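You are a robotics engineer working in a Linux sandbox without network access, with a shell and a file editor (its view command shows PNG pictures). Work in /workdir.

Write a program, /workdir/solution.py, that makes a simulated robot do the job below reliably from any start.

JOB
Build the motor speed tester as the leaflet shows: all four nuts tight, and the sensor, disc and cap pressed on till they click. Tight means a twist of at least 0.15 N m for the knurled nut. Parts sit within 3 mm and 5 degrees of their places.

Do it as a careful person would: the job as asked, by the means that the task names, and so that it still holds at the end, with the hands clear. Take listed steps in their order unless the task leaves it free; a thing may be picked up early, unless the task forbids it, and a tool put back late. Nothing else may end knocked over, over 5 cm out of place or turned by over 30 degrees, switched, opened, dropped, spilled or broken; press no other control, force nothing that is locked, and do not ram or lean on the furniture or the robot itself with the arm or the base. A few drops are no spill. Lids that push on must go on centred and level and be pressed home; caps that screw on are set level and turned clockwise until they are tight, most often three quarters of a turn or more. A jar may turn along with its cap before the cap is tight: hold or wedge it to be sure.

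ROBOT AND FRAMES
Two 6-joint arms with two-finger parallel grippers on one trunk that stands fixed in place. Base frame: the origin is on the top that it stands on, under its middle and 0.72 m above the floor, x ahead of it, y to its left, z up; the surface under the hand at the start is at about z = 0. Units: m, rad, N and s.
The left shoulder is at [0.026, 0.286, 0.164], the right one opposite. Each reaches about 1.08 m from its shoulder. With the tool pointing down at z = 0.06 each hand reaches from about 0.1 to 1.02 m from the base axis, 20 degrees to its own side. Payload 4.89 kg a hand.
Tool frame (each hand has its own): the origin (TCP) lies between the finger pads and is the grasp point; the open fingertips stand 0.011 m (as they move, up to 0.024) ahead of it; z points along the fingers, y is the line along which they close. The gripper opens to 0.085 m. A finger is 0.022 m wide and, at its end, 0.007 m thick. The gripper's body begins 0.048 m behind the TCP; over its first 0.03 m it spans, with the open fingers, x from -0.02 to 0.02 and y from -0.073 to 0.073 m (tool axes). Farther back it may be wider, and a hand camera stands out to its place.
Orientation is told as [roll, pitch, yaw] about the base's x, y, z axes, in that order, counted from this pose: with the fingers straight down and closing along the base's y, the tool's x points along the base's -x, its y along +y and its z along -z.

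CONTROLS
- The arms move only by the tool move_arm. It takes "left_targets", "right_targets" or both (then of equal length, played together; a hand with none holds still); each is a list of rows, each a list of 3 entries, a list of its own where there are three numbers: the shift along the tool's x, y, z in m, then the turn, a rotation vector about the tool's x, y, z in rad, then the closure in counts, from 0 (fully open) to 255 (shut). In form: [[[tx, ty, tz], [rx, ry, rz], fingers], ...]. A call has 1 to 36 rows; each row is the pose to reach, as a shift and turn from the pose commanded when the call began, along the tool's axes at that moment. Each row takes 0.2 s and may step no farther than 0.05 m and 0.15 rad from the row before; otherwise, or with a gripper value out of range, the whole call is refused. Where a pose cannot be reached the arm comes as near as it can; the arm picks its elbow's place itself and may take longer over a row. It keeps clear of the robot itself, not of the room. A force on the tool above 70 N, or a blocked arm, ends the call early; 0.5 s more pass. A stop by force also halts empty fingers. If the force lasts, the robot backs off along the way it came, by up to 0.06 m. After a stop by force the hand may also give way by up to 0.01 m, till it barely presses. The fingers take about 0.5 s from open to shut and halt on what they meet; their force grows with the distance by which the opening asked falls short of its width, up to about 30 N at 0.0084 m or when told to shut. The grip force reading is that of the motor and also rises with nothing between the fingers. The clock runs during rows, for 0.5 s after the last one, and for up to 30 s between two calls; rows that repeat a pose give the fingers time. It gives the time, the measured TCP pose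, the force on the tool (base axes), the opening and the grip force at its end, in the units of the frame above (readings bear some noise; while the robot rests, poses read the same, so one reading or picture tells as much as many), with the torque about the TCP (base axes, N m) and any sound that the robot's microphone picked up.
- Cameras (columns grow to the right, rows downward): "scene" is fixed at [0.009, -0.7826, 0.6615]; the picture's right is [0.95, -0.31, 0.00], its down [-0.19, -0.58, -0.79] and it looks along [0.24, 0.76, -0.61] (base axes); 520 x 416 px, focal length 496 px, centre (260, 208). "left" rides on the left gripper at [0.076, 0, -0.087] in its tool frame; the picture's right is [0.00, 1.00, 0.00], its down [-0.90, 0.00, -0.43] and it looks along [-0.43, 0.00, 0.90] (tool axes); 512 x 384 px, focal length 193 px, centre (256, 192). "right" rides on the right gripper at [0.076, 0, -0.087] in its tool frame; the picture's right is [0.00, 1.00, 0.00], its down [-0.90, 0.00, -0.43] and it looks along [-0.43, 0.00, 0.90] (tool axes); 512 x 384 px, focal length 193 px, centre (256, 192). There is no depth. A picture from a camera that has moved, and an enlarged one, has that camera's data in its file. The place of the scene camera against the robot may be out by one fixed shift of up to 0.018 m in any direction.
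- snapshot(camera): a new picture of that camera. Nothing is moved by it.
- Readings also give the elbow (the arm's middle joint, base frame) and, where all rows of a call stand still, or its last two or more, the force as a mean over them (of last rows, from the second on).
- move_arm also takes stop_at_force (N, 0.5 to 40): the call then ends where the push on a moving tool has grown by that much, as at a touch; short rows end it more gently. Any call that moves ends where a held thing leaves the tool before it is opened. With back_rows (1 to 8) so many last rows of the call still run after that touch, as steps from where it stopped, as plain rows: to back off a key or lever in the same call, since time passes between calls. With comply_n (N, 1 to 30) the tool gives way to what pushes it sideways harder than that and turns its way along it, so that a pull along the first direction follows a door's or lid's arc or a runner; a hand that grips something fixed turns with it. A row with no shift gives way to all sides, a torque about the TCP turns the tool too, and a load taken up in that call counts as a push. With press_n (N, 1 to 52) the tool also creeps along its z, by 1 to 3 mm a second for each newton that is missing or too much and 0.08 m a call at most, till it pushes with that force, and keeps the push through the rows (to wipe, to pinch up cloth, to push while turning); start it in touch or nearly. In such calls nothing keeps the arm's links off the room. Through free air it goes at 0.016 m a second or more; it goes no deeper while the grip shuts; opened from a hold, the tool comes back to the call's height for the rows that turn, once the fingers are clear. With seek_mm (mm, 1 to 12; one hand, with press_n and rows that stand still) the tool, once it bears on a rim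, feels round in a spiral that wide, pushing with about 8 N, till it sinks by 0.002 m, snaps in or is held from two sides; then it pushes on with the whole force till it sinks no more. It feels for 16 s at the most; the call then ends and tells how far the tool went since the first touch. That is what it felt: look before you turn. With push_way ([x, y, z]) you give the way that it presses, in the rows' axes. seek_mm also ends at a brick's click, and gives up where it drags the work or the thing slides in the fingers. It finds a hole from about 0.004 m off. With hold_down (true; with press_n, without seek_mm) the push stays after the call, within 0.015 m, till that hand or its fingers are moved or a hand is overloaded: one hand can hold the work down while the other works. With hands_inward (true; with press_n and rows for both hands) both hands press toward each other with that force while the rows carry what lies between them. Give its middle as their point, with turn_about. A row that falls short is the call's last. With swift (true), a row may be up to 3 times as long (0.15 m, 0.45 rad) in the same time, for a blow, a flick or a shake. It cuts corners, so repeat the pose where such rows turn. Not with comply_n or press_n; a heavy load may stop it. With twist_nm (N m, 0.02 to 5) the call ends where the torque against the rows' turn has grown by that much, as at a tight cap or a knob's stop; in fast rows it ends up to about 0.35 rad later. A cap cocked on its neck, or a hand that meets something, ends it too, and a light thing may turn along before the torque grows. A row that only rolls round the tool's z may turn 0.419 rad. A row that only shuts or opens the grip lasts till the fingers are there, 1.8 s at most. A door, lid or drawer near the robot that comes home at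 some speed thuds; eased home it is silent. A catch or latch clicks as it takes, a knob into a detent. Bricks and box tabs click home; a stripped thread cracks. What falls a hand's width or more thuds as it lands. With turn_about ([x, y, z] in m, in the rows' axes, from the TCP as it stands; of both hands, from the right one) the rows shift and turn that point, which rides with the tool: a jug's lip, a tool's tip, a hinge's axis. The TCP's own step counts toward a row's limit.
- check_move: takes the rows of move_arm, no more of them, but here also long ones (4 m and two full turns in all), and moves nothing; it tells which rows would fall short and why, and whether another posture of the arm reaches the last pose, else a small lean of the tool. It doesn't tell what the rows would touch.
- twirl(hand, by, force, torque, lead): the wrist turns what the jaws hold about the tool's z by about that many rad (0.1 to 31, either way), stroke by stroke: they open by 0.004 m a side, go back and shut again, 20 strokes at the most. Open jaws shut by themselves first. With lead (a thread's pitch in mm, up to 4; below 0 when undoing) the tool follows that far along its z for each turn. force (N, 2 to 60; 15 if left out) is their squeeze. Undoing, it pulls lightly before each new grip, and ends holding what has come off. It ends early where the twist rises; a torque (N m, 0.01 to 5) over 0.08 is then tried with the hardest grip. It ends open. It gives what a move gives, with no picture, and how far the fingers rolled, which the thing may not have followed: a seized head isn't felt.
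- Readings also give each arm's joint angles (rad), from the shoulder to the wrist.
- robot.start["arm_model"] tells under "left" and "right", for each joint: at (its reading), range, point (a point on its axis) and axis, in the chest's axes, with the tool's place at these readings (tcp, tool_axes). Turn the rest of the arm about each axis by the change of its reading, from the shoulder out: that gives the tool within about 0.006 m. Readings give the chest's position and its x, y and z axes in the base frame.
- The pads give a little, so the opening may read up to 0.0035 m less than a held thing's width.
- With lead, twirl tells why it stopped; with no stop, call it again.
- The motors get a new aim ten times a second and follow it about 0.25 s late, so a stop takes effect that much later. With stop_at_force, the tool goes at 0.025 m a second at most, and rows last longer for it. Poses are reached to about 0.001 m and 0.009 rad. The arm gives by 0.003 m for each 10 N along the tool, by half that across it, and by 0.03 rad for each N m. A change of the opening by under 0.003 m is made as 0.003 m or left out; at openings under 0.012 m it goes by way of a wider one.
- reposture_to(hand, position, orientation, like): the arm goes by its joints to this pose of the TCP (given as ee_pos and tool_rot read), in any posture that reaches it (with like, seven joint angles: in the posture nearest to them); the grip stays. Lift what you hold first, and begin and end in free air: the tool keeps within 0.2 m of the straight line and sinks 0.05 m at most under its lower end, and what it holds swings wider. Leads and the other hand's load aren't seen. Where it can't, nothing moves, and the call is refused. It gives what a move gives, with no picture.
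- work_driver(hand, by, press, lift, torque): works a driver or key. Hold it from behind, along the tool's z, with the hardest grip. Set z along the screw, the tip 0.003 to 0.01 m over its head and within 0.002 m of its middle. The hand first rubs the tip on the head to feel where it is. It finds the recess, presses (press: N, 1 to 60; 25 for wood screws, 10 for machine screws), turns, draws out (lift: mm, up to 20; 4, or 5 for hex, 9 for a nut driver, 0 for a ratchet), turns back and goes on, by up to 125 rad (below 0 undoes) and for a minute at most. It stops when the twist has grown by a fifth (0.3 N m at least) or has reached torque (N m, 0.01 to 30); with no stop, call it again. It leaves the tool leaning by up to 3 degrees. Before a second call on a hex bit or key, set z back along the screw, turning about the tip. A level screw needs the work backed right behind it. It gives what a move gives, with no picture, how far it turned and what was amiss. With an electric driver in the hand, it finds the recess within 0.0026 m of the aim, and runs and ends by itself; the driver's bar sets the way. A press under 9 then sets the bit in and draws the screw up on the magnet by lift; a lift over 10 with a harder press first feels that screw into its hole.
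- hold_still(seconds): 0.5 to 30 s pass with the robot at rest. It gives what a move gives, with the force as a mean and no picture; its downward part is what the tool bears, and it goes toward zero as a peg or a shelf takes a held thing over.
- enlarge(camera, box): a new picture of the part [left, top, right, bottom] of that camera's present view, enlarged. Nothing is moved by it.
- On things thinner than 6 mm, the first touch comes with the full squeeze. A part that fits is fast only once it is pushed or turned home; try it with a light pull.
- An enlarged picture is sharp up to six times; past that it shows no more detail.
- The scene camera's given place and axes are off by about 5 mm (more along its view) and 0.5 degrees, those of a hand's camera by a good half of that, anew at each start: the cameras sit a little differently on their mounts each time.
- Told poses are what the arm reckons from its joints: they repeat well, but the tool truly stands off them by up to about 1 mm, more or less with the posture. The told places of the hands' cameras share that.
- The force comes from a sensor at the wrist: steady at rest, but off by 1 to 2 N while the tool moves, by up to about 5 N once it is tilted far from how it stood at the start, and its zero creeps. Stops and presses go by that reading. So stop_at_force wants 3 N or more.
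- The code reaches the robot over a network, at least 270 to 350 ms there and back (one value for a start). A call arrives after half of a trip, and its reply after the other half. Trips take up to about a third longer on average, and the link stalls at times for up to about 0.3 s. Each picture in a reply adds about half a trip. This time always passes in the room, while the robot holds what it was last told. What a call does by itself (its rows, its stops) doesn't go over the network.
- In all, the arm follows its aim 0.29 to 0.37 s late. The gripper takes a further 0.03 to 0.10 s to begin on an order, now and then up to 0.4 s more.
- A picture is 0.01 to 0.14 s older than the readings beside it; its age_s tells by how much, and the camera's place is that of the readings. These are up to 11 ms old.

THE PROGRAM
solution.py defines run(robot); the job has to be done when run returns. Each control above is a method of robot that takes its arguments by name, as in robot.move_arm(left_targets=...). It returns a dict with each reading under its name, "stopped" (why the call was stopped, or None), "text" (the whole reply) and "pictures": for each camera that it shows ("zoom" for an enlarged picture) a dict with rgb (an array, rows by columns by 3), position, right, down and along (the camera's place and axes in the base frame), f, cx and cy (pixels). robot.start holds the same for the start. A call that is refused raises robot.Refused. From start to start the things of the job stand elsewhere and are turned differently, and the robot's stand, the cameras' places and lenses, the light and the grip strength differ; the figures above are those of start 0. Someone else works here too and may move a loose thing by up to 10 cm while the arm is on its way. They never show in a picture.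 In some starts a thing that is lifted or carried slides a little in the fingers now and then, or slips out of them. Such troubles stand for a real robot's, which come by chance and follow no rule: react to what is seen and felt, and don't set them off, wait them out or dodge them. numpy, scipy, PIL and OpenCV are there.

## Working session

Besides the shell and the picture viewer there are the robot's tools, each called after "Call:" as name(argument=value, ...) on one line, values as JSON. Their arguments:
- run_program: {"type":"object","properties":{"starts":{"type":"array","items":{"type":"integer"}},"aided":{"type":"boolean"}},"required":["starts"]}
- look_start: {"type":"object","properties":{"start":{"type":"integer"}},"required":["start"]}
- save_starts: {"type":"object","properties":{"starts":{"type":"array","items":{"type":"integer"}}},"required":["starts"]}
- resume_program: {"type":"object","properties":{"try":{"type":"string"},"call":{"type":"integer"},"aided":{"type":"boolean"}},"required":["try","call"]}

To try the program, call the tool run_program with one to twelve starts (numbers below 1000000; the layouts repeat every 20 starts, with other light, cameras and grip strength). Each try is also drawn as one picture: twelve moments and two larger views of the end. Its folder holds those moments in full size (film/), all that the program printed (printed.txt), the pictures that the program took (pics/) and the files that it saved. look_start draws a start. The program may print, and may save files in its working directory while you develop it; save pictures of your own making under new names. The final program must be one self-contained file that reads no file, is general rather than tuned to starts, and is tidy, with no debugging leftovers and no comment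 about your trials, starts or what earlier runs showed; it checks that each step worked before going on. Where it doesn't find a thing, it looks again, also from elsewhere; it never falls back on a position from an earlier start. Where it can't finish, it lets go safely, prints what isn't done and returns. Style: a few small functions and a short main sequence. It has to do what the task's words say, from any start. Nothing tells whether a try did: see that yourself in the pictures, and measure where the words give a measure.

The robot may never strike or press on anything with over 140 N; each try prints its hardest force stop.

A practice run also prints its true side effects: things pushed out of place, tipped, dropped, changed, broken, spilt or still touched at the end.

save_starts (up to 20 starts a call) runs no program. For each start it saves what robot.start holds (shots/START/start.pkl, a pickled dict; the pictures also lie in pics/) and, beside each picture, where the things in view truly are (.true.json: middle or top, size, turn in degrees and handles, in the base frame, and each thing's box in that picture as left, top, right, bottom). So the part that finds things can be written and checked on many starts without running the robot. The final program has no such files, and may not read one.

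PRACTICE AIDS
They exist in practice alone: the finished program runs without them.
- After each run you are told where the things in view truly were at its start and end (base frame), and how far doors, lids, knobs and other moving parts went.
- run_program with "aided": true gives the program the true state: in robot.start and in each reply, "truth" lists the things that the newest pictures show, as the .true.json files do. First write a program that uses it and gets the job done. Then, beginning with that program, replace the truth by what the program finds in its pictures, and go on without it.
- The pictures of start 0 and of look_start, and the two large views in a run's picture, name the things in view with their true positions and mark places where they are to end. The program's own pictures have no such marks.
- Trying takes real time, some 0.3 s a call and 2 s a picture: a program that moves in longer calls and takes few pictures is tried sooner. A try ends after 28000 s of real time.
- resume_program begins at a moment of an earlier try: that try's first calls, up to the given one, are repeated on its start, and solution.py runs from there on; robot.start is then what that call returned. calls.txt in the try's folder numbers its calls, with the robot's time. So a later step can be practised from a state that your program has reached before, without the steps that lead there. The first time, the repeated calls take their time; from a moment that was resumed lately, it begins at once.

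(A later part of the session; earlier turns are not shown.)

Call:
run_program(starts=[270,271,272,273,274,275,276,277,278,279])

```text
start 270: the program ran to its end; ended at 1576 s after 438 calls; force stops 0; side effects: none; picture: runs/036_start270/film.png
truly, at the start (base frame, m): steel base middle [0.316, 0.502, 0.06], turned 51.0 degrees; square post middle [0.352, 0.698, 0.053], turned -100.0 degrees; square post middle [0.395, 0.69, 0.053], turned -100.0 degrees; square post middle [0.344, 0.655, 0.053], turned -100.0 degrees; square post middle [0.387, 0.647, 0.053], turned -100.0 degrees; top plate middle [0.471, 0.444, 0.02], turned -91.0 degrees; test motor middle [0.234, 0.337, 0.059], turned 102.0 degrees; speed sensor middle [0.33, 0.205, 0.01], turned 88.0 degrees; striped disc middle [0.436, 0.257, 0.009], turned -15.0 degrees; knurled nut middle [0.22, 0.709, 0.007], turned -135.0 degrees; knurled nut middle [0.493, 0.673, 0.007], turned -6.0 degrees; knurled nut middle [0.227, 0.817, 0.007], turned 132.0 degrees; knurled nut middle [0.17, 0.515, 0.007], turned 180.0 degrees; fuse middle [0.491, 0.092, 0.016], turned -90.0 degrees; fuse middle [0.455, 0.092, 0.016], turned -90.0 degrees; control board leaflet middle [0.626, -0.09, 0.133], turned -90.0 degrees
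truly, at the end (base frame, m): steel base middle [0.358, 0.481, 0.06], turned 83.0 degrees; square post middle [0.343, 0.565, 0.059], turned -98.0 degrees; square post middle [0.393, 0.558, 0.059], turned -98.0 degrees; square post middle [0.323, 0.405, 0.059], turned 173.0 degrees; square post middle [0.372, 0.4, 0.059], turned 173.0 degrees; top plate middle [0.358, 0.481, 0.111], turned -97.0 degrees; test motor middle [0.358, 0.481, 0.102], turned -97.0 degrees; speed sensor middle [0.363, 0.52, 0.115], turned -98.0 degrees; striped disc middle [0.358, 0.481, 0.138], turned -97.0 degrees; shaft cap middle [0.358, 0.481, 0.157], turned -19.0 degrees; knurled nut middle [0.323, 0.405, 0.119], turned 145.0 degrees; knurled nut middle [0.393, 0.558, 0.119], turned 2.0 degrees; knurled nut middle [0.343, 0.564, 0.119], turned 64.0 degrees; knurled nut middle [0.372, 0.399, 0.119], turned -138.0 degrees; plate rest middle [0.471, 0.444, 0.006], turned -91.0 degrees; speed tester leaflet middle [0.63, 0.537, 0.133], turned -93.0 degrees
While at the nut: the nut is no longer there.
The tester is built.

start 271: the program ran to its end; ended at 1233 s after 334 calls; force stops 0; side effects: none; picture: runs/036_start271/film.png
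truly, at the start (base frame, m): steel base middle [0.19, -0.117, 0.06], turned -2.0 degrees; square post middle [0.413, 0.107, 0.053], turned -90.0 degrees; square post middle [0.457, 0.107, 0.053], turned -90.0 degrees; square post middle [0.413, 0.063, 0.053], turned -90.0 degrees; square post middle [0.457, 0.063, 0.053], turned -90.0 degrees; top plate middle [0.411, -0.071, 0.015], turned 81.0 degrees; test motor middle [0.477, -0.27, 0.059], turned 11.0 degrees; speed sensor middle [0.367, -0.287, 0.01], turned 68.0 degrees; striped disc middle [0.266, -0.27, 0.009], turned -10.0 degrees; shaft cap middle [0.564, -0.368, 0.01], turned -116.0 degrees; knurled nut middle [0.292, -0.014, 0.007], turned -35.0 degrees; knurled nut middle [0.312, 0.177, 0.007], turned -31.0 degrees; knurled nut middle [0.225, 0.014, 0.007], turned 149.0 degrees; speed tester leaflet middle [0.633, -0.085, 0.133], turned -89.0 degrees; peg board middle [0.435, 0.085, 0.013], turned -90.0 degrees; relay middle [0.419, -0.462, 0.013], turned -90.0 degrees
truly, at the end (base frame, m): steel base middle [0.189, -0.118, 0.06], turned -2.0 degrees; square post middle [0.268, -0.147, 0.059], turned -2.0 degrees; square post middle [0.108, -0.139, 0.059], turned -93.0 degrees; square post middle [0.27, -0.097, 0.059], turned -91.0 degrees; square post middle [0.11, -0.09, 0.059], turned -92.0 degrees; top plate middle [0.189, -0.119, 0.111], turned -2.0 degrees; test motor middle [0.189, -0.118, 0.102], turned -2.0 degrees; speed sensor middle [0.15, -0.117, 0.115], turned -2.0 degrees; striped disc middle [0.189, -0.118, 0.138], turned -3.0 degrees; shaft cap middle [0.189, -0.118, 0.157], turned -88.0 degrees; knurled nut middle [0.27, -0.096, 0.119], turned -165.0 degrees; knurled nut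 middle [0.268, -0.146, 0.119], turned -154.0 degrees; knurled nut middle [0.108, -0.14, 0.119], turned -42.0 degrees; knurled nut middle [0.11, -0.09, 0.119], turned 151.0 degrees; plate rest middle [0.445, -0.059, 0.006], turned -71.0 degrees; peg board middle [0.435, 0.085, 0.013], turned -90.0 degrees
The tester is built.

start 272: the program ran to its end; ended at 1626 s after 483 calls; force stops 0; side effects: none; picture: runs/036_start272/film.png
truly, at the start (base frame, m): steel base middle [0.365, 0.519, 0.06], turned -85.0 degrees; square post middle [0.398, 0.733, 0.053], turned -64.0 degrees; square post middle [0.438, 0.753, 0.053], turned -64.0 degrees; square post middle [0.418, 0.694, 0.053], turned -64.0 degrees; square post middle [0.457, 0.713, 0.053], turned -64.0 degrees; top plate middle [0.468, 0.485, 0.02], turned -90.0 degrees; test motor middle [0.236, 0.357, 0.059], turned 161.0 degrees; speed sensor middle [0.326, 0.333, 0.01], turned 128.0 degrees; striped disc middle [0.075, 0.293, 0.009], turned 87.0 degrees; shaft cap middle [0.389, 0.297, 0.01], turned 149.0 degrees; knurled nut middle [0.25, 0.56, 0.007], turned -100.0 degrees; knurled nut middle [0.226, 0.459, 0.007], turned 27.0 degrees; knurled nut middle [0.312, 0.688, 0.007], turned 119.0 degrees; knurled nut middle [0.197, 0.592, 0.007], turned -129.0 degrees; control board leaflet middle [0.626, -0.09, 0.133], turned -90.0 degrees; plate rest middle [0.468, 0.485, 0.006], turned -90.0 degrees
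truly, at the end (base frame, m): steel base middle [0.365, 0.518, 0.06], turned -84.0 degrees; square post middle [0.348, 0.436, 0.059], turned -84.0 degrees; square post middle [0.332, 0.595, 0.059], turned -84.0 degrees; square post middle [0.398, 0.44, 0.059], turned -174.0 degrees; square post middle [0.38, 0.6, 0.059], turned -173.0 degrees; top plate middle [0.365, 0.518, 0.111], turned -84.0 degrees; test motor middle [0.365, 0.518, 0.102], turned -84.0 degrees; speed sensor middle [0.361, 0.557, 0.115], turned -84.0 degrees; striped disc middle [0.365, 0.518, 0.138], turned -84.0 degrees; shaft cap middle [0.365, 0.518, 0.157], turned -160.0 degrees; knurled nut middle [0.348, 0.436, 0.119], turned -41.0 degrees; knurled nut middle [0.331, 0.595, 0.119], turned 104.0 degrees; knurled nut middle [0.381, 0.6, 0.119], turned 95.0 degrees; knurled nut middle [0.398, 0.441, 0.119], turned -162.0 degrees; plate rest middle [0.468, 0.485, 0.006], turned -90.0 degrees; speed tester leaflet middle [0.633, 0.493, 0.133], turned -92.0 degrees
While at the nut: the part slipped out of the fingers.
While at the nut: the part slipped out of the fingers.
The tester is built.

start 273: the program ran to its end; ended at 1260 s after 334 calls; force stops 0; side effects: none; picture: runs/036_start273/film.png
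truly, at the start (base frame, m): steel base middle [0.328, -0.113, 0.06], turned -108.0 degrees; square post middle [0.428, 0.092, 0.053], turned -82.0 degrees; square post middle [0.471, 0.099, 0.053], turned -82.0 degrees; square post middle [0.434, 0.049, 0.053], turned -82.0 degrees; square post middle [0.478, 0.055, 0.053], turned -82.0 degrees; top plate middle [0.458, -0.113, 0.02], turned -94.0 degrees; test motor middle [0.478, -0.255, 0.059], turned -2.0 degrees; speed sensor middle [0.538, -0.374, 0.01], turned -138.0 degrees; striped disc middle [0.337, -0.336, 0.009], turned 129.0 degrees; shaft cap middle [0.457, -0.394, 0.01], turned -158.0 degrees; knurled nut middle [0.398, 0.177, 0.007], turned 7.0 degrees; knurled nut middle [0.301, 0.062, 0.007], turned -118.0 degrees; knurled nut middle [0.291, 0.115, 0.007], turned 25.0 degrees; knurled nut middle [0.34, 0.176, 0.007], turned 11.0 degrees; control board leaflet middle [0.626, -0.69, 0.133], turned -90.0 degrees; speed tester leaflet middle [0.626, -0.1, 0.133], turned -90.0 degrees
truly, at the end (base frame, m): steel base middle [0.327, -0.114, 0.06], turned -108.0 degrees; square post middle [0.279, -0.182, 0.059], turned -108.0 degrees; square post middle [0.328, -0.03, 0.059], turned 162.0 degrees; square post middle [0.326, -0.198, 0.059], turned 162.0 degrees; square post middle [0.375, -0.046, 0.059], turned 162.0 degrees; top plate middle [0.327, -0.114, 0.111], turned -108.0 degrees; test motor middle [0.327, -0.115, 0.102], turned -108.0 degrees; speed sensor middle [0.339, -0.077, 0.115], turned -108.0 degrees; striped disc middle [0.327, -0.115, 0.138], turned -107.0 degrees; shaft cap middle [0.327, -0.115, 0.157], turned -56.0 degrees; knurled nut middle [0.278, -0.183, 0.119],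 turned -74.0 degrees; knurled nut middle [0.326, -0.198, 0.119], turned 154.0 degrees; knurled nut middle [0.375, -0.046, 0.119], turned -33.0 degrees; knurled nut middle [0.327, -0.03, 0.119], turned -17.0 degrees; plate rest middle [0.457, -0.113, 0.006], turned -94.0 degrees; speed tester leaflet middle [0.626, -0.1, 0.133], turned -90.0 degrees
The tester is built.

start 274: the program ran to its end; ended at 2128 s after 734 calls; force stops 0; side effects: none; picture: runs/036_start274/film.png
truly, at the start (base frame, m): steel base middle [0.353, 0.487, 0.06], turned 87.0 degrees; square post middle [0.394, 0.741, 0.053], turned -109.0 degrees; square post middle [0.435, 0.727, 0.053], turned -109.0 degrees; square post middle [0.379, 0.7, 0.053], turned -109.0 degrees; square post middle [0.421, 0.685, 0.053], turned -109.0 degrees; top plate middle [0.465, 0.516, 0.02], turned -87.0 degrees; test motor middle [0.31, 0.202, 0.059], turned 175.0 degrees; speed sensor middle [0.13, 0.311, 0.01], turned -84.0 degrees; striped disc middle [0.284, 0.302, 0.009], turned -98.0 degrees; shaft cap middle [0.377, 0.237, 0.01], turned -87.0 degrees; knurled nut middle [0.243, 0.487, 0.007], turned 48.0 degrees; knurled nut middle [0.327, 0.732, 0.007], turned 62.0 degrees; knurled nut middle [0.568, 0.807, 0.007], turned 62.0 degrees; knurled nut middle [0.211, 0.555, 0.007], turned 33.0 degrees; orange banana plug middle [0.279, 0.935, 0.006], turned -90.0 degrees; orange banana plug middle [0.279, 0.905, 0.006], turned -90.0 degrees
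truly, at the end (base frame, m): steel base middle [0.352, 0.486, 0.06], turned 86.0 degrees; square post middle [0.332, 0.567, 0.059], turned 177.0 degrees; square post middle [0.382, 0.564, 0.059], turned -94.0 degrees; square post middle [0.323, 0.408, 0.059], turned 177.0 degrees; square post middle [0.372, 0.404, 0.059], turned 176.0 degrees; top plate middle [0.352, 0.486, 0.111], turned -94.0 degrees; striped disc middle [0.284, 0.302, 0.009], turned -98.0 degrees; knurled nut middle [0.372, 0.405, 0.119], turned 52.0 degrees; knurled nut middle [0.322, 0.408, 0.119], turned 78.0 degrees; knurled nut middle [0.382, 0.564, 0.119], turned 32.0 degrees; knurled nut middle [0.022, 0.551, 0.011], turned 67.0 degrees; fuse middle [0.491, 0.092, 0.016], turned -90.0 degrees; fuse middle [0.455, 0.092, 0.016], turned -90.0 degrees; fuse block middle [0.473, 0.092, 0.005], turned -90.0 degrees; relay middle [0.419, 0.138, 0.013], turned -90.0 degrees; control board leaflet middle [0.626, -0.09, 0.133], turned -90.0 degrees
While at the nut: the part slipped out of the fingers.
While at the nut: the part slipped out of the fingers.
While at the nut: the arm did not get there.
While at the nut: no nut is to be seen within reach.
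While at the nut: no nut is to be seen within reach.
While at the nut: no nut is to be seen within reach.
While at the nut: no nut is to be seen within reach.
While at the nut: no nut is to be seen within reach.
While at the nut: no nut is to be seen within reach.
Not fitted: nut, motor, sensor, disc, cap

start 275: the program ran to its end; ended at 1337 s after 366 calls; force stops 0; side effects: none; picture: runs/036_start275/film.png
truly, at the start (base frame, m): steel base middle [0.338, -0.129, 0.06], turned -67.0 degrees; square post middle [0.363, 0.068, 0.053], turned -95.0 degrees; square post middle [0.406, 0.064, 0.053], turned -95.0 degrees; square post middle [0.359, 0.024, 0.053], turned -95.0 degrees; square post middle [0.403, 0.02, 0.053], turned -95.0 degrees; top plate middle [0.475, -0.114, 0.02], turned -91.0 degrees; speed sensor middle [0.439, -0.368, 0.01], turned -64.0 degrees; striped disc middle [0.3, -0.313, 0.009], turned -105.0 degrees; shaft cap middle [0.198, -0.435, 0.01], turned -68.0 degrees; knurled nut middle [0.357, 0.187, 0.007], turned 177.0 degrees; knurled nut middle [0.177, -0.086, 0.007], turned 92.0 degrees; knurled nut middle [0.206, 0.101, 0.007], turned 120.0 degrees; knurled nut middle [0.229, -0.086, 0.007], turned 101.0 degrees; speed tester leaflet middle [0.634, -0.072, 0.133], turned -91.0 degrees; fuse middle [0.455, -0.508, 0.016], turned -90.0 degrees; fuse middle [0.491, -0.508, 0.016], turned -90.0 degrees
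truly, at the end (base frame, m): steel base middle [0.336, -0.13, 0.06], turned -68.0 degrees; square post middle [0.283, -0.066, 0.059], turned -68.0 degrees; square post middle [0.329, -0.047, 0.059], turned -68.0 degrees; square post middle [0.344, -0.214, 0.059], turned -158.0 degrees; square post middle [0.39, -0.194, 0.059], turned -158.0 degrees; top plate middle [0.337, -0.13, 0.111], turned -68.0 degrees; speed sensor middle [0.322, -0.094, 0.115], turned 113.0 degrees; striped disc middle [0.337, -0.13, 0.138], turned -67.0 degrees; shaft cap middle [0.337, -0.13, 0.157], turned 46.0 degrees; knurled nut middle [0.283, -0.066, 0.119], turned 179.0 degrees; knurled nut middle [0.329, -0.047, 0.119], turned 64.0 degrees; knurled nut middle [0.344, -0.214, 0.119], turned 61.0 degrees; knurled nut middle [0.39, -0.195, 0.119], turned 131.0 degrees; plate rest middle [0.475, -0.114, 0.006], turned -91.0 degrees; speed tester leaflet middle [0.634, -0.072, 0.133], turned -91.0 degrees; peg board middle [0.383, 0.044, 0.013], turned -95.0 degrees
The tester is built.

start 276: the program ran to its end; ended at 1733 s after 508 calls; force stops 0; side effects: none; picture: runs/036_start276/film.png
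truly, at the start (base frame, m): steel base middle [0.228, -0.086, 0.06], turned 72.0 degrees; square post middle [0.303, 0.117, 0.053], turned -102.0 degrees; square post middle [0.346, 0.107, 0.053], turned -102.0 degrees; square post middle [0.294, 0.074, 0.053], turned -102.0 degrees; square post middle [0.337, 0.064, 0.053], turned -102.0 degrees; top plate middle [0.365, -0.1, 0.02], turned -86.0 degrees; test motor middle [0.374, -0.403, 0.059], turned 120.0 degrees; speed sensor middle [0.529, -0.33, 0.01], turned -68.0 degrees; striped disc middle [0.274, -0.286, 0.009], turned -167.0 degrees; shaft cap middle [0.157, -0.243, 0.01], turned -32.0 degrees; knurled nut middle [0.104, -0.022, 0.007], turned -65.0 degrees; knurled nut middle [0.334, 0.196, 0.007], turned 72.0 degrees; knurled nut middle [0.085, -0.103, 0.007], turned 72.0 degrees; knurled nut middle [0.144, 0.076, 0.007], turned -140.0 degrees; speed tester leaflet middle [0.534, -0.067, 0.133], turned -90.0 degrees; fuse middle [0.391, -0.508, 0.016], turned -90.0 degrees
truly, at the end (base frame, m): steel base middle [0.227, -0.087, 0.06], turned 72.0 degrees; square post middle [0.276, -0.019, 0.059], turned 163.0 degrees; square post middle [0.228, -0.003, 0.059], turned -108.0 degrees; square post middle [0.179, -0.156, 0.059], turned 72.0 degrees; square post middle [0.227, -0.171, 0.059], turned 162.0 degrees; top plate middle [0.227, -0.087, 0.111], turned -108.0 degrees; test motor middle [0.227, -0.087, 0.102], turned -108.0 degrees; speed sensor middle [0.24, -0.05, 0.115], turned 72.0 degrees; striped disc middle [0.227, -0.087, 0.138], turned -108.0 degrees; shaft cap middle [0.227, -0.087, 0.157], turned -93.0 degrees; knurled nut middle [0.226, -0.171, 0.119], turned 64.0 degrees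; knurled nut middle [0.179, -0.156, 0.119], turned 15.0 degrees; knurled nut middle [0.228, -0.003, 0.119], turned 28.0 degrees; knurled nut middle [0.276, -0.019, 0.119], turned -180.0 degrees; plate rest middle [0.366, -0.1, 0.006], turned -86.0 degrees; peg board middle [0.32, 0.09, 0.013], turned -102.0 degrees
While at the post: the part slipped out of the fingers.
While at the nut: the nut is no longer there.
While at the cap: the part slipped out of the fingers.
The tester is built.

start 277: the program ran to its end; ended at 1907 s after 693 calls; force stops 0; side effects: none; picture: runs/036_start277/film.png
truly, at the start (base frame, m): steel base middle [0.313, -0.152, 0.06], turned 174.0 degrees; square post middle [0.389, 0.042, 0.053], turned -82.0 degrees; square post middle [0.432, 0.049, 0.053], turned -82.0 degrees; square post middle [0.395, -0.001, 0.053], turned -82.0 degrees; square post middle [0.439, 0.005, 0.053], turned -82.0 degrees; top plate middle [0.188, 0.037, 0.008], turned -87.0 degrees; test motor middle [0.406, -0.284, 0.059], turned 95.0 degrees; speed sensor middle [0.412, -0.36, 0.01], turned 132.0 degrees; striped disc middle [0.246, -0.342, 0.009], turned 142.0 degrees; shaft cap middle [0.477, -0.337, 0.01], turned -167.0 degrees; knurled nut middle [0.156, -0.123, 0.007], turned -9.0 degrees; knurled nut middle [0.188, 0.03, 0.007], turned -106.0 degrees; knurled nut middle [0.318, -0.052, 0.007], turned 27.0 degrees; speed tester leaflet middle [0.622, -0.135, 0.133], turned -88.0 degrees; peg board middle [0.414, 0.024, 0.013], turned -82.0 degrees; plate rest middle [0.47, -0.1, 0.006], turned -90.0 degrees
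truly, at the end (base frame, m): steel base middle [0.312, -0.154, 0.06], turned 173.0 degrees; square post middle [0.388, -0.189, 0.059], turned -6.0 degrees; square post middle [0.23, -0.17, 0.059], turned -98.0 degrees; square post middle [0.394, -0.139, 0.059], turned -96.0 degrees; square post middle [0.235, -0.12, 0.059], turned -96.0 degrees; top plate middle [0.312, -0.155, 0.111], turned 173.0 degrees; test motor middle [0.406, -0.284, 0.059], turned 95.0 degrees; speed sensor middle [0.412, -0.36, 0.01], turned 132.0 degrees; striped disc middle [0.246, -0.342, 0.009], turned 142.0 degrees; shaft cap middle [0.477, -0.337, 0.01], turned -167.0 degrees; knurled nut middle [0.394, -0.139, 0.119], turned 106.0 degrees; knurled nut middle [0.235, -0.12, 0.119], turned 6.0 degrees; knurled nut middle [0.388, -0.188, 0.119], turned 63.0 degrees; fuse middle [0.455, -0.508, 0.016], turned -90.0 degrees; fuse middle [0.491, -0.508, 0.016], turned -90.0 degrees; control board leaflet middle [0.626, -0.69, 0.133], turned -90.0 degrees
While at the nut: the part slipped out of the fingers.
While at the nut: no nut is to be seen within reach.
While at the nut: no nut is to be seen within reach.
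While at the nut: no nut is to be seen within reach.
While at the nut: no nut is to be seen within reach.
While at the nut: no nut is to be seen within reach.
While at the nut: no nut is to be seen within reach.
While at the nut: no nut is to be seen within reach.
Not fitted: nut, motor, sensor, disc, cap

start 278: the program ran to its end; ended at 1337 s after 344 calls; force stops 0; side effects: none; picture: runs/036_start278/film.png
truly, at the start (base frame, m): steel base middle [0.351, -0.091, 0.06], turned -95.0 degrees; square post middle [0.366, 0.105, 0.053], turned -82.0 degrees; square post middle [0.41, 0.111, 0.053], turned -82.0 degrees; square post middle [0.372, 0.062, 0.053], turned -82.0 degrees; square post middle [0.416, 0.068, 0.053], turned -82.0 degrees; top plate middle [0.467, -0.145, 0.02], turned -95.0 degrees; test motor middle [0.372, -0.268, 0.059], turned 171.0 degrees; speed sensor middle [0.51, -0.36, 0.01], turned 157.0 degrees; striped disc middle [0.186, -0.302, 0.009], turned 49.0 degrees; shaft cap middle [0.447, -0.313, 0.01], turned 26.0 degrees; knurled nut middle [0.229, 0.123, 0.007], turned -123.0 degrees; knurled nut middle [0.265, 0.07, 0.007], turned 156.0 degrees; knurled nut middle [0.248, -0.193, 0.007], turned 134.0 degrees; knurled nut middle [0.249, -0.107, 0.007], turned 73.0 degrees; speed tester leaflet middle [0.625, -0.078, 0.133], turned -90.0 degrees; fuse middle [0.491, -0.508, 0.016], turned -90.0 degrees
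truly, at the end (base frame, m): steel base middle [0.35, -0.092, 0.06], turned -95.0 degrees; square post middle [0.318, -0.169, 0.059], turned -95.0 degrees; square post middle [0.332, -0.009, 0.059], turned 175.0 degrees; square post middle [0.368, -0.174, 0.059], turned 175.0 degrees; square post middle [0.383, -0.014, 0.059], turned 175.0 degrees; top plate middle [0.35, -0.091, 0.111], turned -95.0 degrees; test motor middle [0.35, -0.092, 0.102], turned -96.0 degrees; speed sensor middle [0.353, -0.053, 0.115], turned -94.0 degrees; striped disc middle [0.35, -0.092, 0.138], turned -96.0 degrees; shaft cap middle [0.35, -0.092, 0.157], turned 66.0 degrees; knurled nut middle [0.368, -0.173, 0.119], turned 133.0 degrees; knurled nut middle [0.382, -0.014, 0.119], turned 81.0 degrees; knurled nut middle [0.333, -0.01, 0.119], turned 86.0 degrees; knurled nut middle [0.318, -0.169, 0.119], turned 72.0 degrees; speed tester leaflet middle [0.625, -0.078, 0.133], turned -90.0 degrees; plate rest middle [0.467, -0.145, 0.006], turned -95.0 degrees
The tester is built.

start 279: the program ran to its end; ended at 1329 s after 365 calls; force stops 0; side effects: none; picture: runs/036_start279/film.png
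truly, at the start (base frame, m): steel base middle [0.341, 0.613, 0.06], turned -100.0 degrees; square post middle [0.368, 0.86, 0.053], turned -120.0 degrees; square post middle [0.406, 0.838, 0.053], turned -120.0 degrees; square post middle [0.346, 0.821, 0.053], turned -120.0 degrees; square post middle [0.384, 0.8, 0.053], turned -120.0 degrees; top plate middle [0.469, 0.609, 0.02], turned -90.0 degrees; test motor middle [0.23, 0.389, 0.059], turned -152.0 degrees; speed sensor middle [0.321, 0.424, 0.01], turned -177.0 degrees; striped disc middle [0.406, 0.411, 0.009], turned 166.0 degrees; shaft cap middle [0.365, 0.313, 0.01], turned -84.0 degrees; knurled nut middle [0.275, 0.749, 0.007], turned 166.0 degrees; knurled nut middle [0.232, 0.803, 0.007], turned -16.0 degrees; knurled nut middle [0.235, 0.651, 0.007], turned -18.0 degrees; knurled nut middle [0.191, 0.507, 0.007], turned 109.0 degrees; control board leaflet middle [0.626, 0.01, 0.133], turned -90.0 degrees; fuse middle [0.491, 0.192, 0.016], turned -90.0 degrees
truly, at the end (base frame, m): steel base middle [0.342, 0.612, 0.06], turned -100.0 degrees; square post middle [0.331, 0.694, 0.059], turned 79.0 degrees; square post middle [0.38, 0.687, 0.059], turned 80.0 degrees; square post middle [0.303, 0.537, 0.059], turned 170.0 degrees; square post middle [0.352, 0.528, 0.059], turned 170.0 degrees; top plate middle [0.342, 0.612, 0.111], turned -100.0 degrees; test motor middle [0.342, 0.612, 0.102], turned -100.0 degrees; speed sensor middle [0.349, 0.65, 0.115], turned -100.0 degrees; striped disc middle [0.342, 0.612, 0.138], turned -100.0 degrees; shaft cap middle [0.342, 0.612, 0.157], turned -109.0 degrees; knurled nut middle [0.38, 0.686, 0.119], turned 121.0 degrees; knurled nut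 middle [0.331, 0.695, 0.119], turned -65.0 degrees; knurled nut middle [0.303, 0.537, 0.119], turned 12.0 degrees; knurled nut middle [0.352, 0.529, 0.119], turned 168.0 degrees; plate rest middle [0.469, 0.609, 0.006], turned -90.0 degrees; peg board middle [0.376, 0.83, 0.013], turned -120.0 degrees
The tester is built.
```

View /workdir/runs/036_start274/film.png

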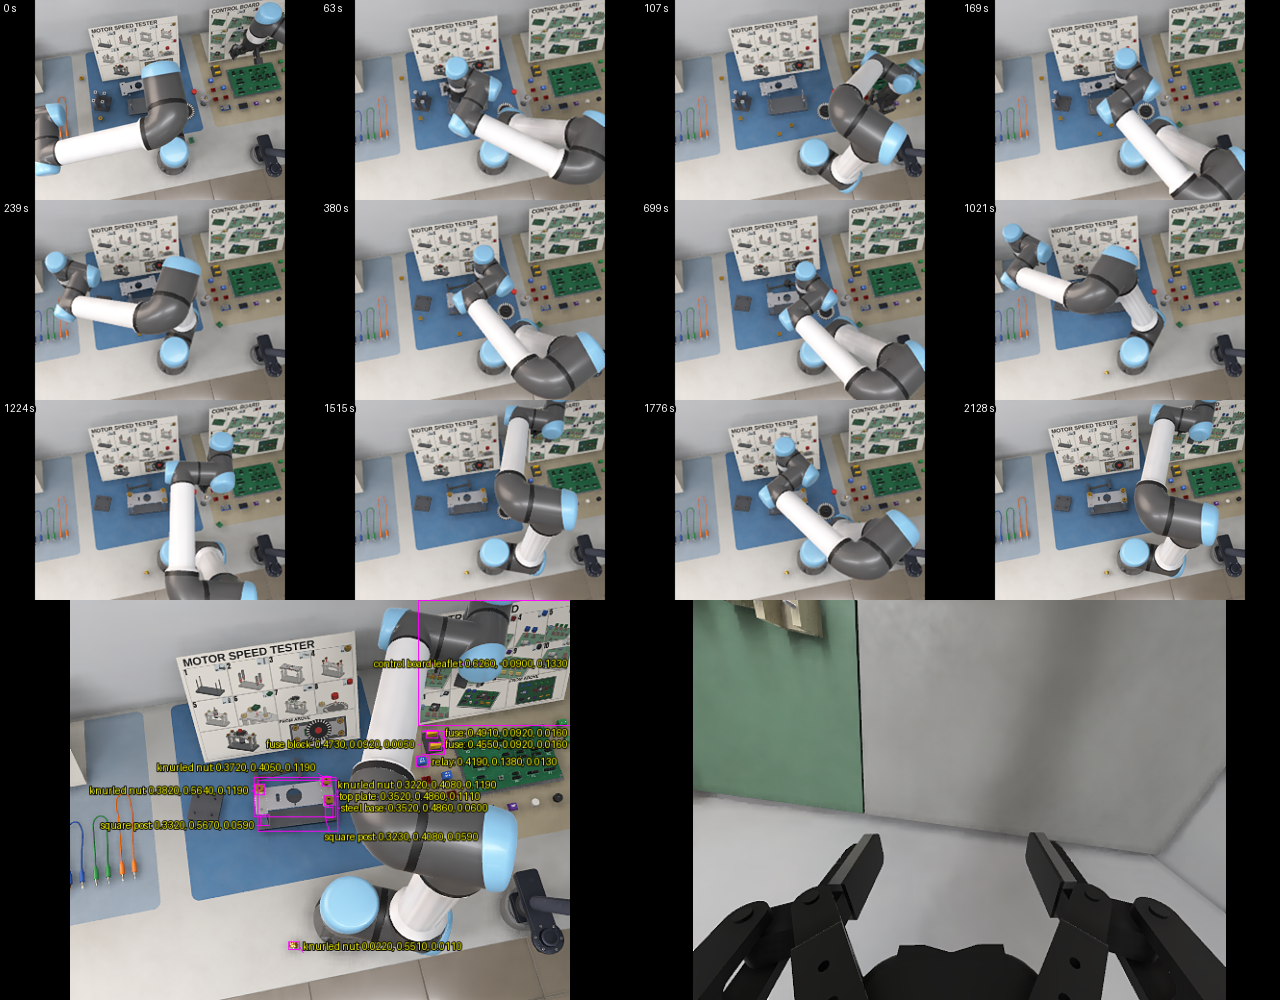

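View /workdir/runs/036_start277/film.png

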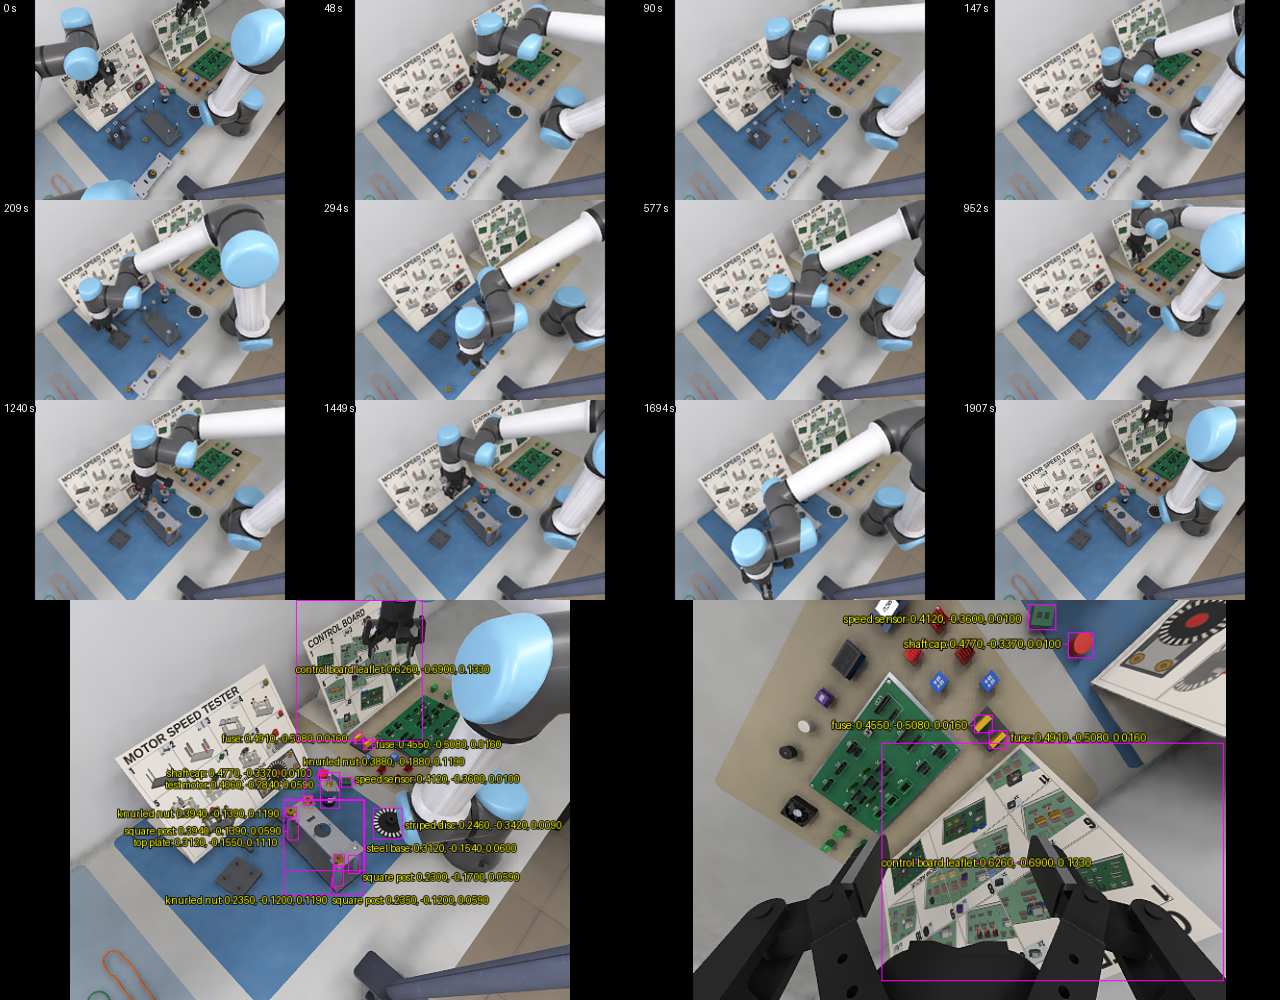

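```bash
cd /workdir; ls runs/036_start274 runs/036_start274/film; ls runs/036_start274/pics | wc -l; head -c 1500 runs/036_start274/calls.txt; cat src/d_arm.py
```

```text
runs/036_start274:
calls.txt
film
film.png
pics
printed.txt
solution.py

runs/036_start274/film:
00_0s.png
01_63s.png
02_107s.png
03_169s.png
04_239s.png
05_380s.png
06_699s.png
07_1021s.png
08_1224s.png
09_1515s.png
10_1776s.png
11_2128s.png
580
1 2.1 s move_arm
2 7.5 s move_arm
3 12.6 s move_arm
4 12.9 s snapshot
5 16.3 s move_arm
6 16.6 s snapshot
7 20.7 s move_arm
8 21.0 s snapshot
9 24.4 s move_arm
10 24.7 s snapshot
11 29.0 s move_arm
12 29.4 s snapshot
13 33.2 s move_arm
14 33.5 s snapshot
15 41.8 s move_arm
16 42.1 s enlarge
17 44.7 s move_arm
18 45.0 s enlarge
19 49.6 s move_arm
20 49.9 s enlarge
21 55.0 s move_arm
22 55.3 s enlarge
23 57.7 s move_arm
24 58.0 s enlarge
25 63.1 s move_arm
26 63.4 s enlarge
27 77.0 s move_arm
28 77.3 s enlarge
29 82.3 s move_arm
30 83.9 s move_arm
31 84.2 s enlarge
32 85.8 s move_arm
33 88.4 s move_arm
34 90.0 s move_arm
35 92.2 s move_arm
36 93.7 s move_arm
37 97.3 s move_arm
38 100.4 s move_arm
39 102.0 s move_arm
40 107.1 s move_arm
41 112.7 s move_arm
42 113.0 s enlarge
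43 115.5 s move_arm
44 117.0 s move_arm
45 117.4 s enlarge
46 119.0 s move_arm
47 121.5 s move_arm
48 123.1 s move_arm
49 125.3 s move_arm
50 126.9 s move_arm
51 130.7 s move_arm
52 131.1 s enlarge
53 131.7 s enlarge
54 133.3 s move_arm
55 139.0 s move_arm
56 140.8 s move_arm
57 144.4 s move_arm
58 146.9 s move_arm
59 147.2 s enlarge
60 147.8 s enlarge
61 151.1 s move_arm
62 151.4 s enlarge
63 153.9 s move_arm
64 155.5 s move_arm
65 155.8 s enlarge
66 157.4 s move_arm
67 159.9 s move_arm
68 161.5 s move_arm
69 163.7 s move_arm
70 165.3 s move_arm
71 169.2 s move_arm
72 169.5 s enlarge
73 170.2 s enlarge
74 171.8 s move_arm
75 177.5 s move_arm
76 179.1 s move_arm
77 182.7 s move_arm
78 185.2 s move_arm
79 185

# ---------------------------------------------------------------- the arm

FULL_OPENING = 0.085
TO_TOOL = np.array([-1, 1, -1, -1, 1, -1])
JITTER = np.diag([0.0003] * 3 + [0.003] * 3) ** 2


class Arm:
    """One arm, moved to absolute poses of its hand."""

    def __init__(self, robot, side):
        self.robot, self.side = robot, side
        self.sign = 1 if side == "right" else -1
        self.shoulder = np.add(robot.start["chest position"],
                               robot.start["arm_model"][side]["point"][0])
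        self.reply, self.sounds, self.opening = robot.start, [], FULL_OPENING
        self.aim, self.doubt = self.hand, JITTER

    def read(self, name):
        return self.reply[f"{self.side}_{name}"]

    @property
    def hand(self):
        return pose(*self.read("ee_pos"), *self.read("tool_rot")[::-1])

    def posture(self, H):
        """The arm's heading, wrist roll, upper arm's lean and last joints; None out of reach."""
        wrist = moved(H, [0, 0, 0.242]) - self.shoulder
        if np.hypot(*wrist[:2]) < 0.15:
            return None
        heading = (np.arctan2(wrist[1], wrist[0])
                   - self.sign * np.arcsin(0.134 / np.hypot(*wrist[:2])))
        across = np.array([-np.sin(heading), np.cos(heading), 0])
        ahead = np.cross(across, H[:3, 2])
        ahead /= np.linalg.norm(ahead)
        roll = np.arctan2(-ahead @ H[:3, 1], ahead @ H[:3, 0])
        fold = wrist - 0.1 * ahead - 0.134 * self.sign * across
        span = np.linalg.norm(fold)
        if not 0.15 < span < 0.8:
            return None
        lean = (np.arctan2(fold @ np.cross(across, [0, 0, 1]), fold[2])
                - np.arccos((0.425 ** 2 + span ** 2 - 0.392 ** 2) / (2 * 0.425 * span)))
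        elbow, cap = moved(pose(yaw=heading, pitch=lean), [0, 0, 0.425]), fold - 0.04 * self.sign * across
        return heading, roll, lean, self.shoulder + [elbow, cap, wrist - 0.1 * ahead, wrist]

    def body(self, H):
        """The arm's foot, its shoulder, which swings low over the table, and its upper arm."""
        heading, _, lean, _ = self.posture(H)
        joint = pose(*self.shoulder, heading)
        return [Thing(COLUMN, pose(*self.shoulder[:2])),
                Thing(HOUSING, joint @ pose(roll=-self.sign * PI / 2)),
                Thing(UPPER_ARM, joint @ pose(y=0.134 * self.sign, pitch=lean))]

    def reaches(self, H):
        """Whether the arm takes this pose without meeting a stop, the table or itself."""
        posture = self.posture(H)
        return (posture is not None and abs(posture[1]) < 2.8 and posture[2] > -0.88
                and posture[3][:, 2].min() > 0.08
                and all(Thing(gripper(40), H).gap(link) > margin
                        for link, margin in zip(self.body(H), (0.015, 0.022, 0.022))))

    def stays_clear(self, H, things):
        """Whether the forearm and the wrist keep off all these things."""
        joints = self.posture(H)[3]
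        points = np.linspace(joints[:-1], joints[1:], 6).reshape(-1, 3)
        margins = [(thing, 0.02 if thing.shape is TRUNK else 0.075) for thing in things
                   if thing.pose[2, 3] + thing.shape.height > points[:, 2].min() - 0.08]
        return all(thing.shape.distance(moved(inv(thing.pose), points)).min() > margin
                   for thing, margin in margins)

    def swings_clear(self, H, things):
        """Whether the shoulder passes all these things as the arm swings outward to H."""
        for thing in things:
            if apart(thing.pose, pose(*self.shoulder)) < 0.22 + thing.shape.radius:
                x, y, z = (moved(thing.pose, thing.shape.skin) - [*self.shoulder[:2], 0]).T
                radius = np.maximum(np.hypot(x, y), 0.07)
                limits = self.sign * np.arctan2(y, x) - np.arccos(0.07 / radius)
                if np.any((radius < 0.215) & (z > 0.085) & (limits > self.sign * self.posture(H)[0])):
                    return False
        return True

    def route(self, A, B):
        """Poses from A to B: straight, but wide of the shoulder and of the wrist's stop."""
        def spell(H):
            x, y, z = H[:3, 3] - self.shoulder
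            heading, roll, *_ = self.posture(H) or (np.arctan2(y, x), 0)
            yaw = heading + roll + wrap(yaw_of(H) - heading - roll)
            lean = Rotation.from_matrix((H @ pose(yaw=-yaw))[:3, :3]).as_rotvec()
            return np.r_[x, y, z, lean, yaw]

        line = np.linspace(spell(A), spell(B), 400)
        radius = np.hypot(line[:, 0], line[:, 1])
        wide = np.minimum(np.linspace(radius[0], radius[-1], 400), 0.3)
        line[:, :2] *= np.maximum(1, wide / radius)[:, None]
        steps = np.diff(line, axis=0)
        cost = np.maximum(np.linalg.norm(steps[:, :3], axis=1) / 0.044,
                          np.linalg.norm(steps[:, 3:], axis=1) / 0.13).cumsum()
        marks = np.linspace(0, cost[-1], int(cost[-1]) + 2)[1:]
        return [pose(*self.shoulder) @ nudge(p) @ pose(yaw=p[6])
                for p in line[1 + np.searchsorted(cost, marks)]]

    def rows(self, path):
        closure = int(round(255 * (1 - self.opening / FULL_OPENING)))
        steps = [step_to(self.aim, H) * TO_TOOL for H in path]
        return {f"{self.side}_targets": [[list(s[:3]), list(s[3:]), closure] for s in steps]}

    def hear(self, reply, wanted=None):
        """Take in a reply, and reckon from it the pose that the arm now aims at."""
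        self.reply = reply
        self.sounds += re.findall("heard: (.*)", reply["text"])
        if "left the tool" in (reply["stopped"] or ""):
            self.aim, self.doubt = self.hand, JITTER
            raise Failed("the part slipped out of the fingers")
        if wanted is None or np.any(abs(step_to(wanted, self.hand)) > [0.003] * 3 + [0.03] * 3):
            self.aim, self.doubt = self.hand, JITTER
            return False
        back = inv(wanted) @ self.aim
        carry = np.kron(np.eye(2), back[:3, :3])
        carry[:3, 3:] = np.cross(back[:3, 3], back[:3, :3], axis=0)
        doubt = carry @ self.doubt @ carry.T + 0.01 * JITTER
        gain = doubt @ inv(doubt + JITTER)
        self.aim, self.doubt = wanted @ nudge(gain @ step_to(wanted, self.hand)), doubt - gain @ doubt
        return True

    def follow(self, path, **options):
        """Play a path; tell whether it ran to its end."""
        while path:
            part, path = path[:30], path[30:]
            reply = self.robot.move_arm(**self.rows(part + part[-1:]), **options)
            if not self.hear(reply, None if reply["stopped"] else part[-1]):
                return False
        return True

    def press(self, force, **options):
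        """Push down with this force."""
        down = list(-self.aim[2, :3] * TO_TOOL[:3])
        self.hear(self.robot.move_arm(**self.rows([self.aim] * 4), press_n=force, push_way=down, **options))

    def straight(self, H, row=0.04, **options):
        step = step_to(self.aim, H)
        count = int(max(np.linalg.norm(step[:3]) / row, np.linalg.norm(step[3:]) / 0.135)) + 1
        path = [self.aim @ nudge(step * k / count) for k in range(1, count + 1)]
        return self.follow(path, **options)

    def set_fingers(self, opening):
        self.opening = min(opening, FULL_OPENING)
        self.follow([self.aim])

    def drawn_in(self, H):
        """The pose, brought toward the arm's axis if it lies just out of reach."""
        nearer = (pose(*(self.shoulder - H[:3, 3])[:2] * share) @ H for share in np.arange(0, 0.12, 0.01))
        return next((P for P in nearer if self.posture(P)), H)

    def way(self, H, height, wide=0.0):
        """The poses up to the given height, along it no nearer the arm's axis than wide, and down to H."""
        def outward(P):
            line = P[:2, 3] - self.shoulder[:2]
            return pose(*line * max(0, wide / np.hypot(*line) - 1)) @ P

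        top = max(height, H[2, 3])
        A, B = (self.drawn_in(raised(P, max(0, top - P[2, 3]))) for P in (self.aim, H))
        return [[P for ends in zip(leg, leg[1:]) if abs(step_to(*ends)).max() > 1e-4
                 for P in self.route(*ends)]
                for leg in ([self.aim, A], [A, outward(A), outward(B), B], [B, H])]

    def travel(self, path):
        if not self.follow(path) and (self.reply["stopped"] or apart(self.aim, path[-1]) > 0.03):
            raise Failed("the arm did not get there")

    def stand_aside(self):
        """Draw the hand in and swing it out to the arm's own side."""
        rest = pose(*self.shoulder[:2], 0.35, -1.4 * self.sign) @ pose(0.485 - 0.065 * self.sign)
        if apart(self.aim, rest) > 0.02:
            line = self.aim[:2, 3] - self.shoulder[:2]
            for H in pose(*self.shoulder[:2] + 0.42 * line / np.hypot(*line), 0.35), rest:
                self.travel(sum(self.way(H, 0.35), []))
```

```bash
cd /workdir && cat > t90.py <<'E'
import sys,json,glob,os,numpy as np
r,a,b=sys.argv[1],int(sys.argv[2]),int(sys.argv[3])
L=[l.split() for l in open(f'runs/{r}/calls.txt')]
print(' '.join(f'{l[0]}:{l[3][:2]}@{float(l[1]):.0f}' for l in L if l[0].isdigit() and a<=int(l[0])<=b))
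E
ls runs/036_start277/pics | head -8; cat runs/036_start277/pics/$(ls runs/036_start277/pics | grep json | sed -n 5p); echo; grep twirl runs/036_start277/calls.txt | tail -3;  grep twirl runs/036_start274/calls.txt | tail -3; python3 t90.py 036_start277 225 330; python3 t90.py 036_start274 225 400
```

```text
000_left.json
000_left.png
000_right.json
000_right.png
000_scene.json
000_scene.png
005_right.json
005_right.png
{"position": [0.4399, 0.2086, 0.3787], "right": [-0.0, 1.0, 0.0014], "down": [0.9652, -0.0003, 0.2616], "along": [0.2616, 0.0014, -0.9652], "f": 193.0, "cx": 256.0, "cy": 192.0, "age_s": 0.076}
239 840.8 s twirl
241 901.2 s twirl
243 934.9 s twirl
344 1101.8 s twirl
346 1162.2 s twirl
348 1197.3 s twirl
225:en@755 226:mo@760 227:mo@762 228:en@762 229:mo@764 230:mo@766 231:mo@768 232:mo@770 233:mo@771 234:mo@775 235:en@775 236:en@776 237:mo@777 238:mo@779 239:tw@841 240:mo@842 241:tw@901 242:mo@903 243:tw@935 244:mo@936 245:mo@940 246:mo@942 247:en@942 248:en@942 249:mo@947 250:en@947 251:mo@952 252:en@952 253:mo@956 254:en@957 255:mo@959 256:en@960 257:mo@961 258:en@962 259:mo@971 260:en@971 261:mo@976 262:en@976 263:mo@981 264:en@981 265:mo@984 266:en@984 267:mo@988 268:en@989 269:mo@993 270:en@993 271:mo@996 272:en@996 273:mo@1000 274:en@1001 275:mo@1006 276:en@1006 277:mo@1008 278:en@1008 279:mo@1010 280:en@1010 281:mo@1013 282:en@1013 283:mo@1017 284:en@1018 285:mo@1020 286:en@1020 287:mo@1023 288:en@1024 289:mo@1026 290:en@1026 291:mo@1032 292:en@1032 293:mo@1034 294:en@1034 295:mo@1041 296:en@1042 297:mo@1044 298:en@1045 299:mo@1047 300:en@1047 301:mo@1053 302:en@1054 303:mo@1060 304:en@1061 305:mo@1062 306:mo@1067 307:mo@1072 308:sn@1072 309:mo@1076 310:sn@1076 311:mo@1080 312:sn@1080 313:mo@1084 314:sn@1084 315:mo@1088 316:sn@1089 317:mo@1092 318:sn@1092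 319:mo@1098 320:en@1099 321:mo@1104 322:en@1104 323:mo@1108 324:en@1109 325:mo@1114 326:en@1114 327:mo@1117 328:en@1118 329:mo@1120 330:en@1120
225:mo@767 226:mo@770 227:mo@771 228:mo@775 229:mo@778 230:en@778 231:mo@783 232:mo@785 233:en@785 234:mo@787 235:mo@789 236:mo@791 237:mo@793 238:mo@795 239:mo@797 240:mo@800 241:mo@802 242:mo@806 243:mo@810 244:sn@810 245:mo@813 246:sn@814 247:mo@817 248:sn@818 249:mo@821 250:sn@822 251:mo@826 252:sn@827 253:mo@831 254:sn@831 255:mo@837 256:en@838 257:mo@842 258:en@843 259:mo@848 260:en@848 261:mo@852 262:en@852 263:mo@855 264:en@855 265:mo@857 266:en@858 267:mo@869 268:mo@870 269:en@870 270:mo@872 271:mo@875 272:mo@876 273:mo@878 274:mo@880 275:mo@887 276:mo@890 277:mo@892 278:mo@897 279:mo@901 280:en@901 281:mo@903 282:en@903 283:mo@906 284:en@907 285:mo@909 286:en@909 287:mo@917 288:mo@919 289:en@919 290:mo@921 291:mo@923 292:mo@925 293:mo@927 294:mo@929 295:mo@933 296:mo@936 297:mo@937 298:mo@942 299:mo@946 300:sn@947 301:mo@950 302:sn@950 303:mo@954 304:sn@955 305:mo@958 306:sn@958 307:mo@963 308:sn@964 309:mo@967 310:sn@968 311:mo@974 312:en@974 313:mo@978 314:en@979 315:mo@983 316:en@984 317:mo@988 318:en@989 319:mo@991 320:en@992 321:mo@994 322:en@994 323:mo@998 324:en@998 325:mo@1007 326:en@1007 327:mo@1010 328:en@1010 329:mo@1013 330:en@1013 331:mo@1021 332:mo@1022 333:en@1023 334:mo@1024 335:mo@1027 336:mo@1029 337:mo@1031 338:mo@1032 339:mo@1036 340:en@1036 341:en@1037 342:mo@1039 343:mo@1040 344:tw@1102 345:mo@1103 346:tw@1162 347:mo@1164 348:tw@1197 349:mo@1199 350:mo@1202 351:mo@1205 352:en@1205 353:en@1206 354:mo@1211 355:mo@1212 356:mo@1216 357:mo@1224 358:mo@1226 359:sn@1226 360:mo@1229 361:sn@1230 362:mo@1234 363:sn@1234 364:mo@1238 365:sn@1238 366:mo@1243 367:sn@1243 368:mo@1247 369:sn@1247 370:mo@1253 371:en@1253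 372:mo@1258 373:en@1258 374:mo@1263 375:en@1263 376:mo@1270 377:en@1271 378:mo@1275 379:en@1276 380:mo@1278 381:en@1278 382:mo@1281 383:en@1281 384:mo@1285 385:en@1286 386:mo@1296 387:en@1296 388:mo@1300 389:en@1301 390:mo@1303 391:en@1304 392:mo@1307 393:en@1307 394:mo@1309 395:en@1309 396:mo@1318 397:en@1319 398:mo@1324 399:en@1324 400:mo@1328
```

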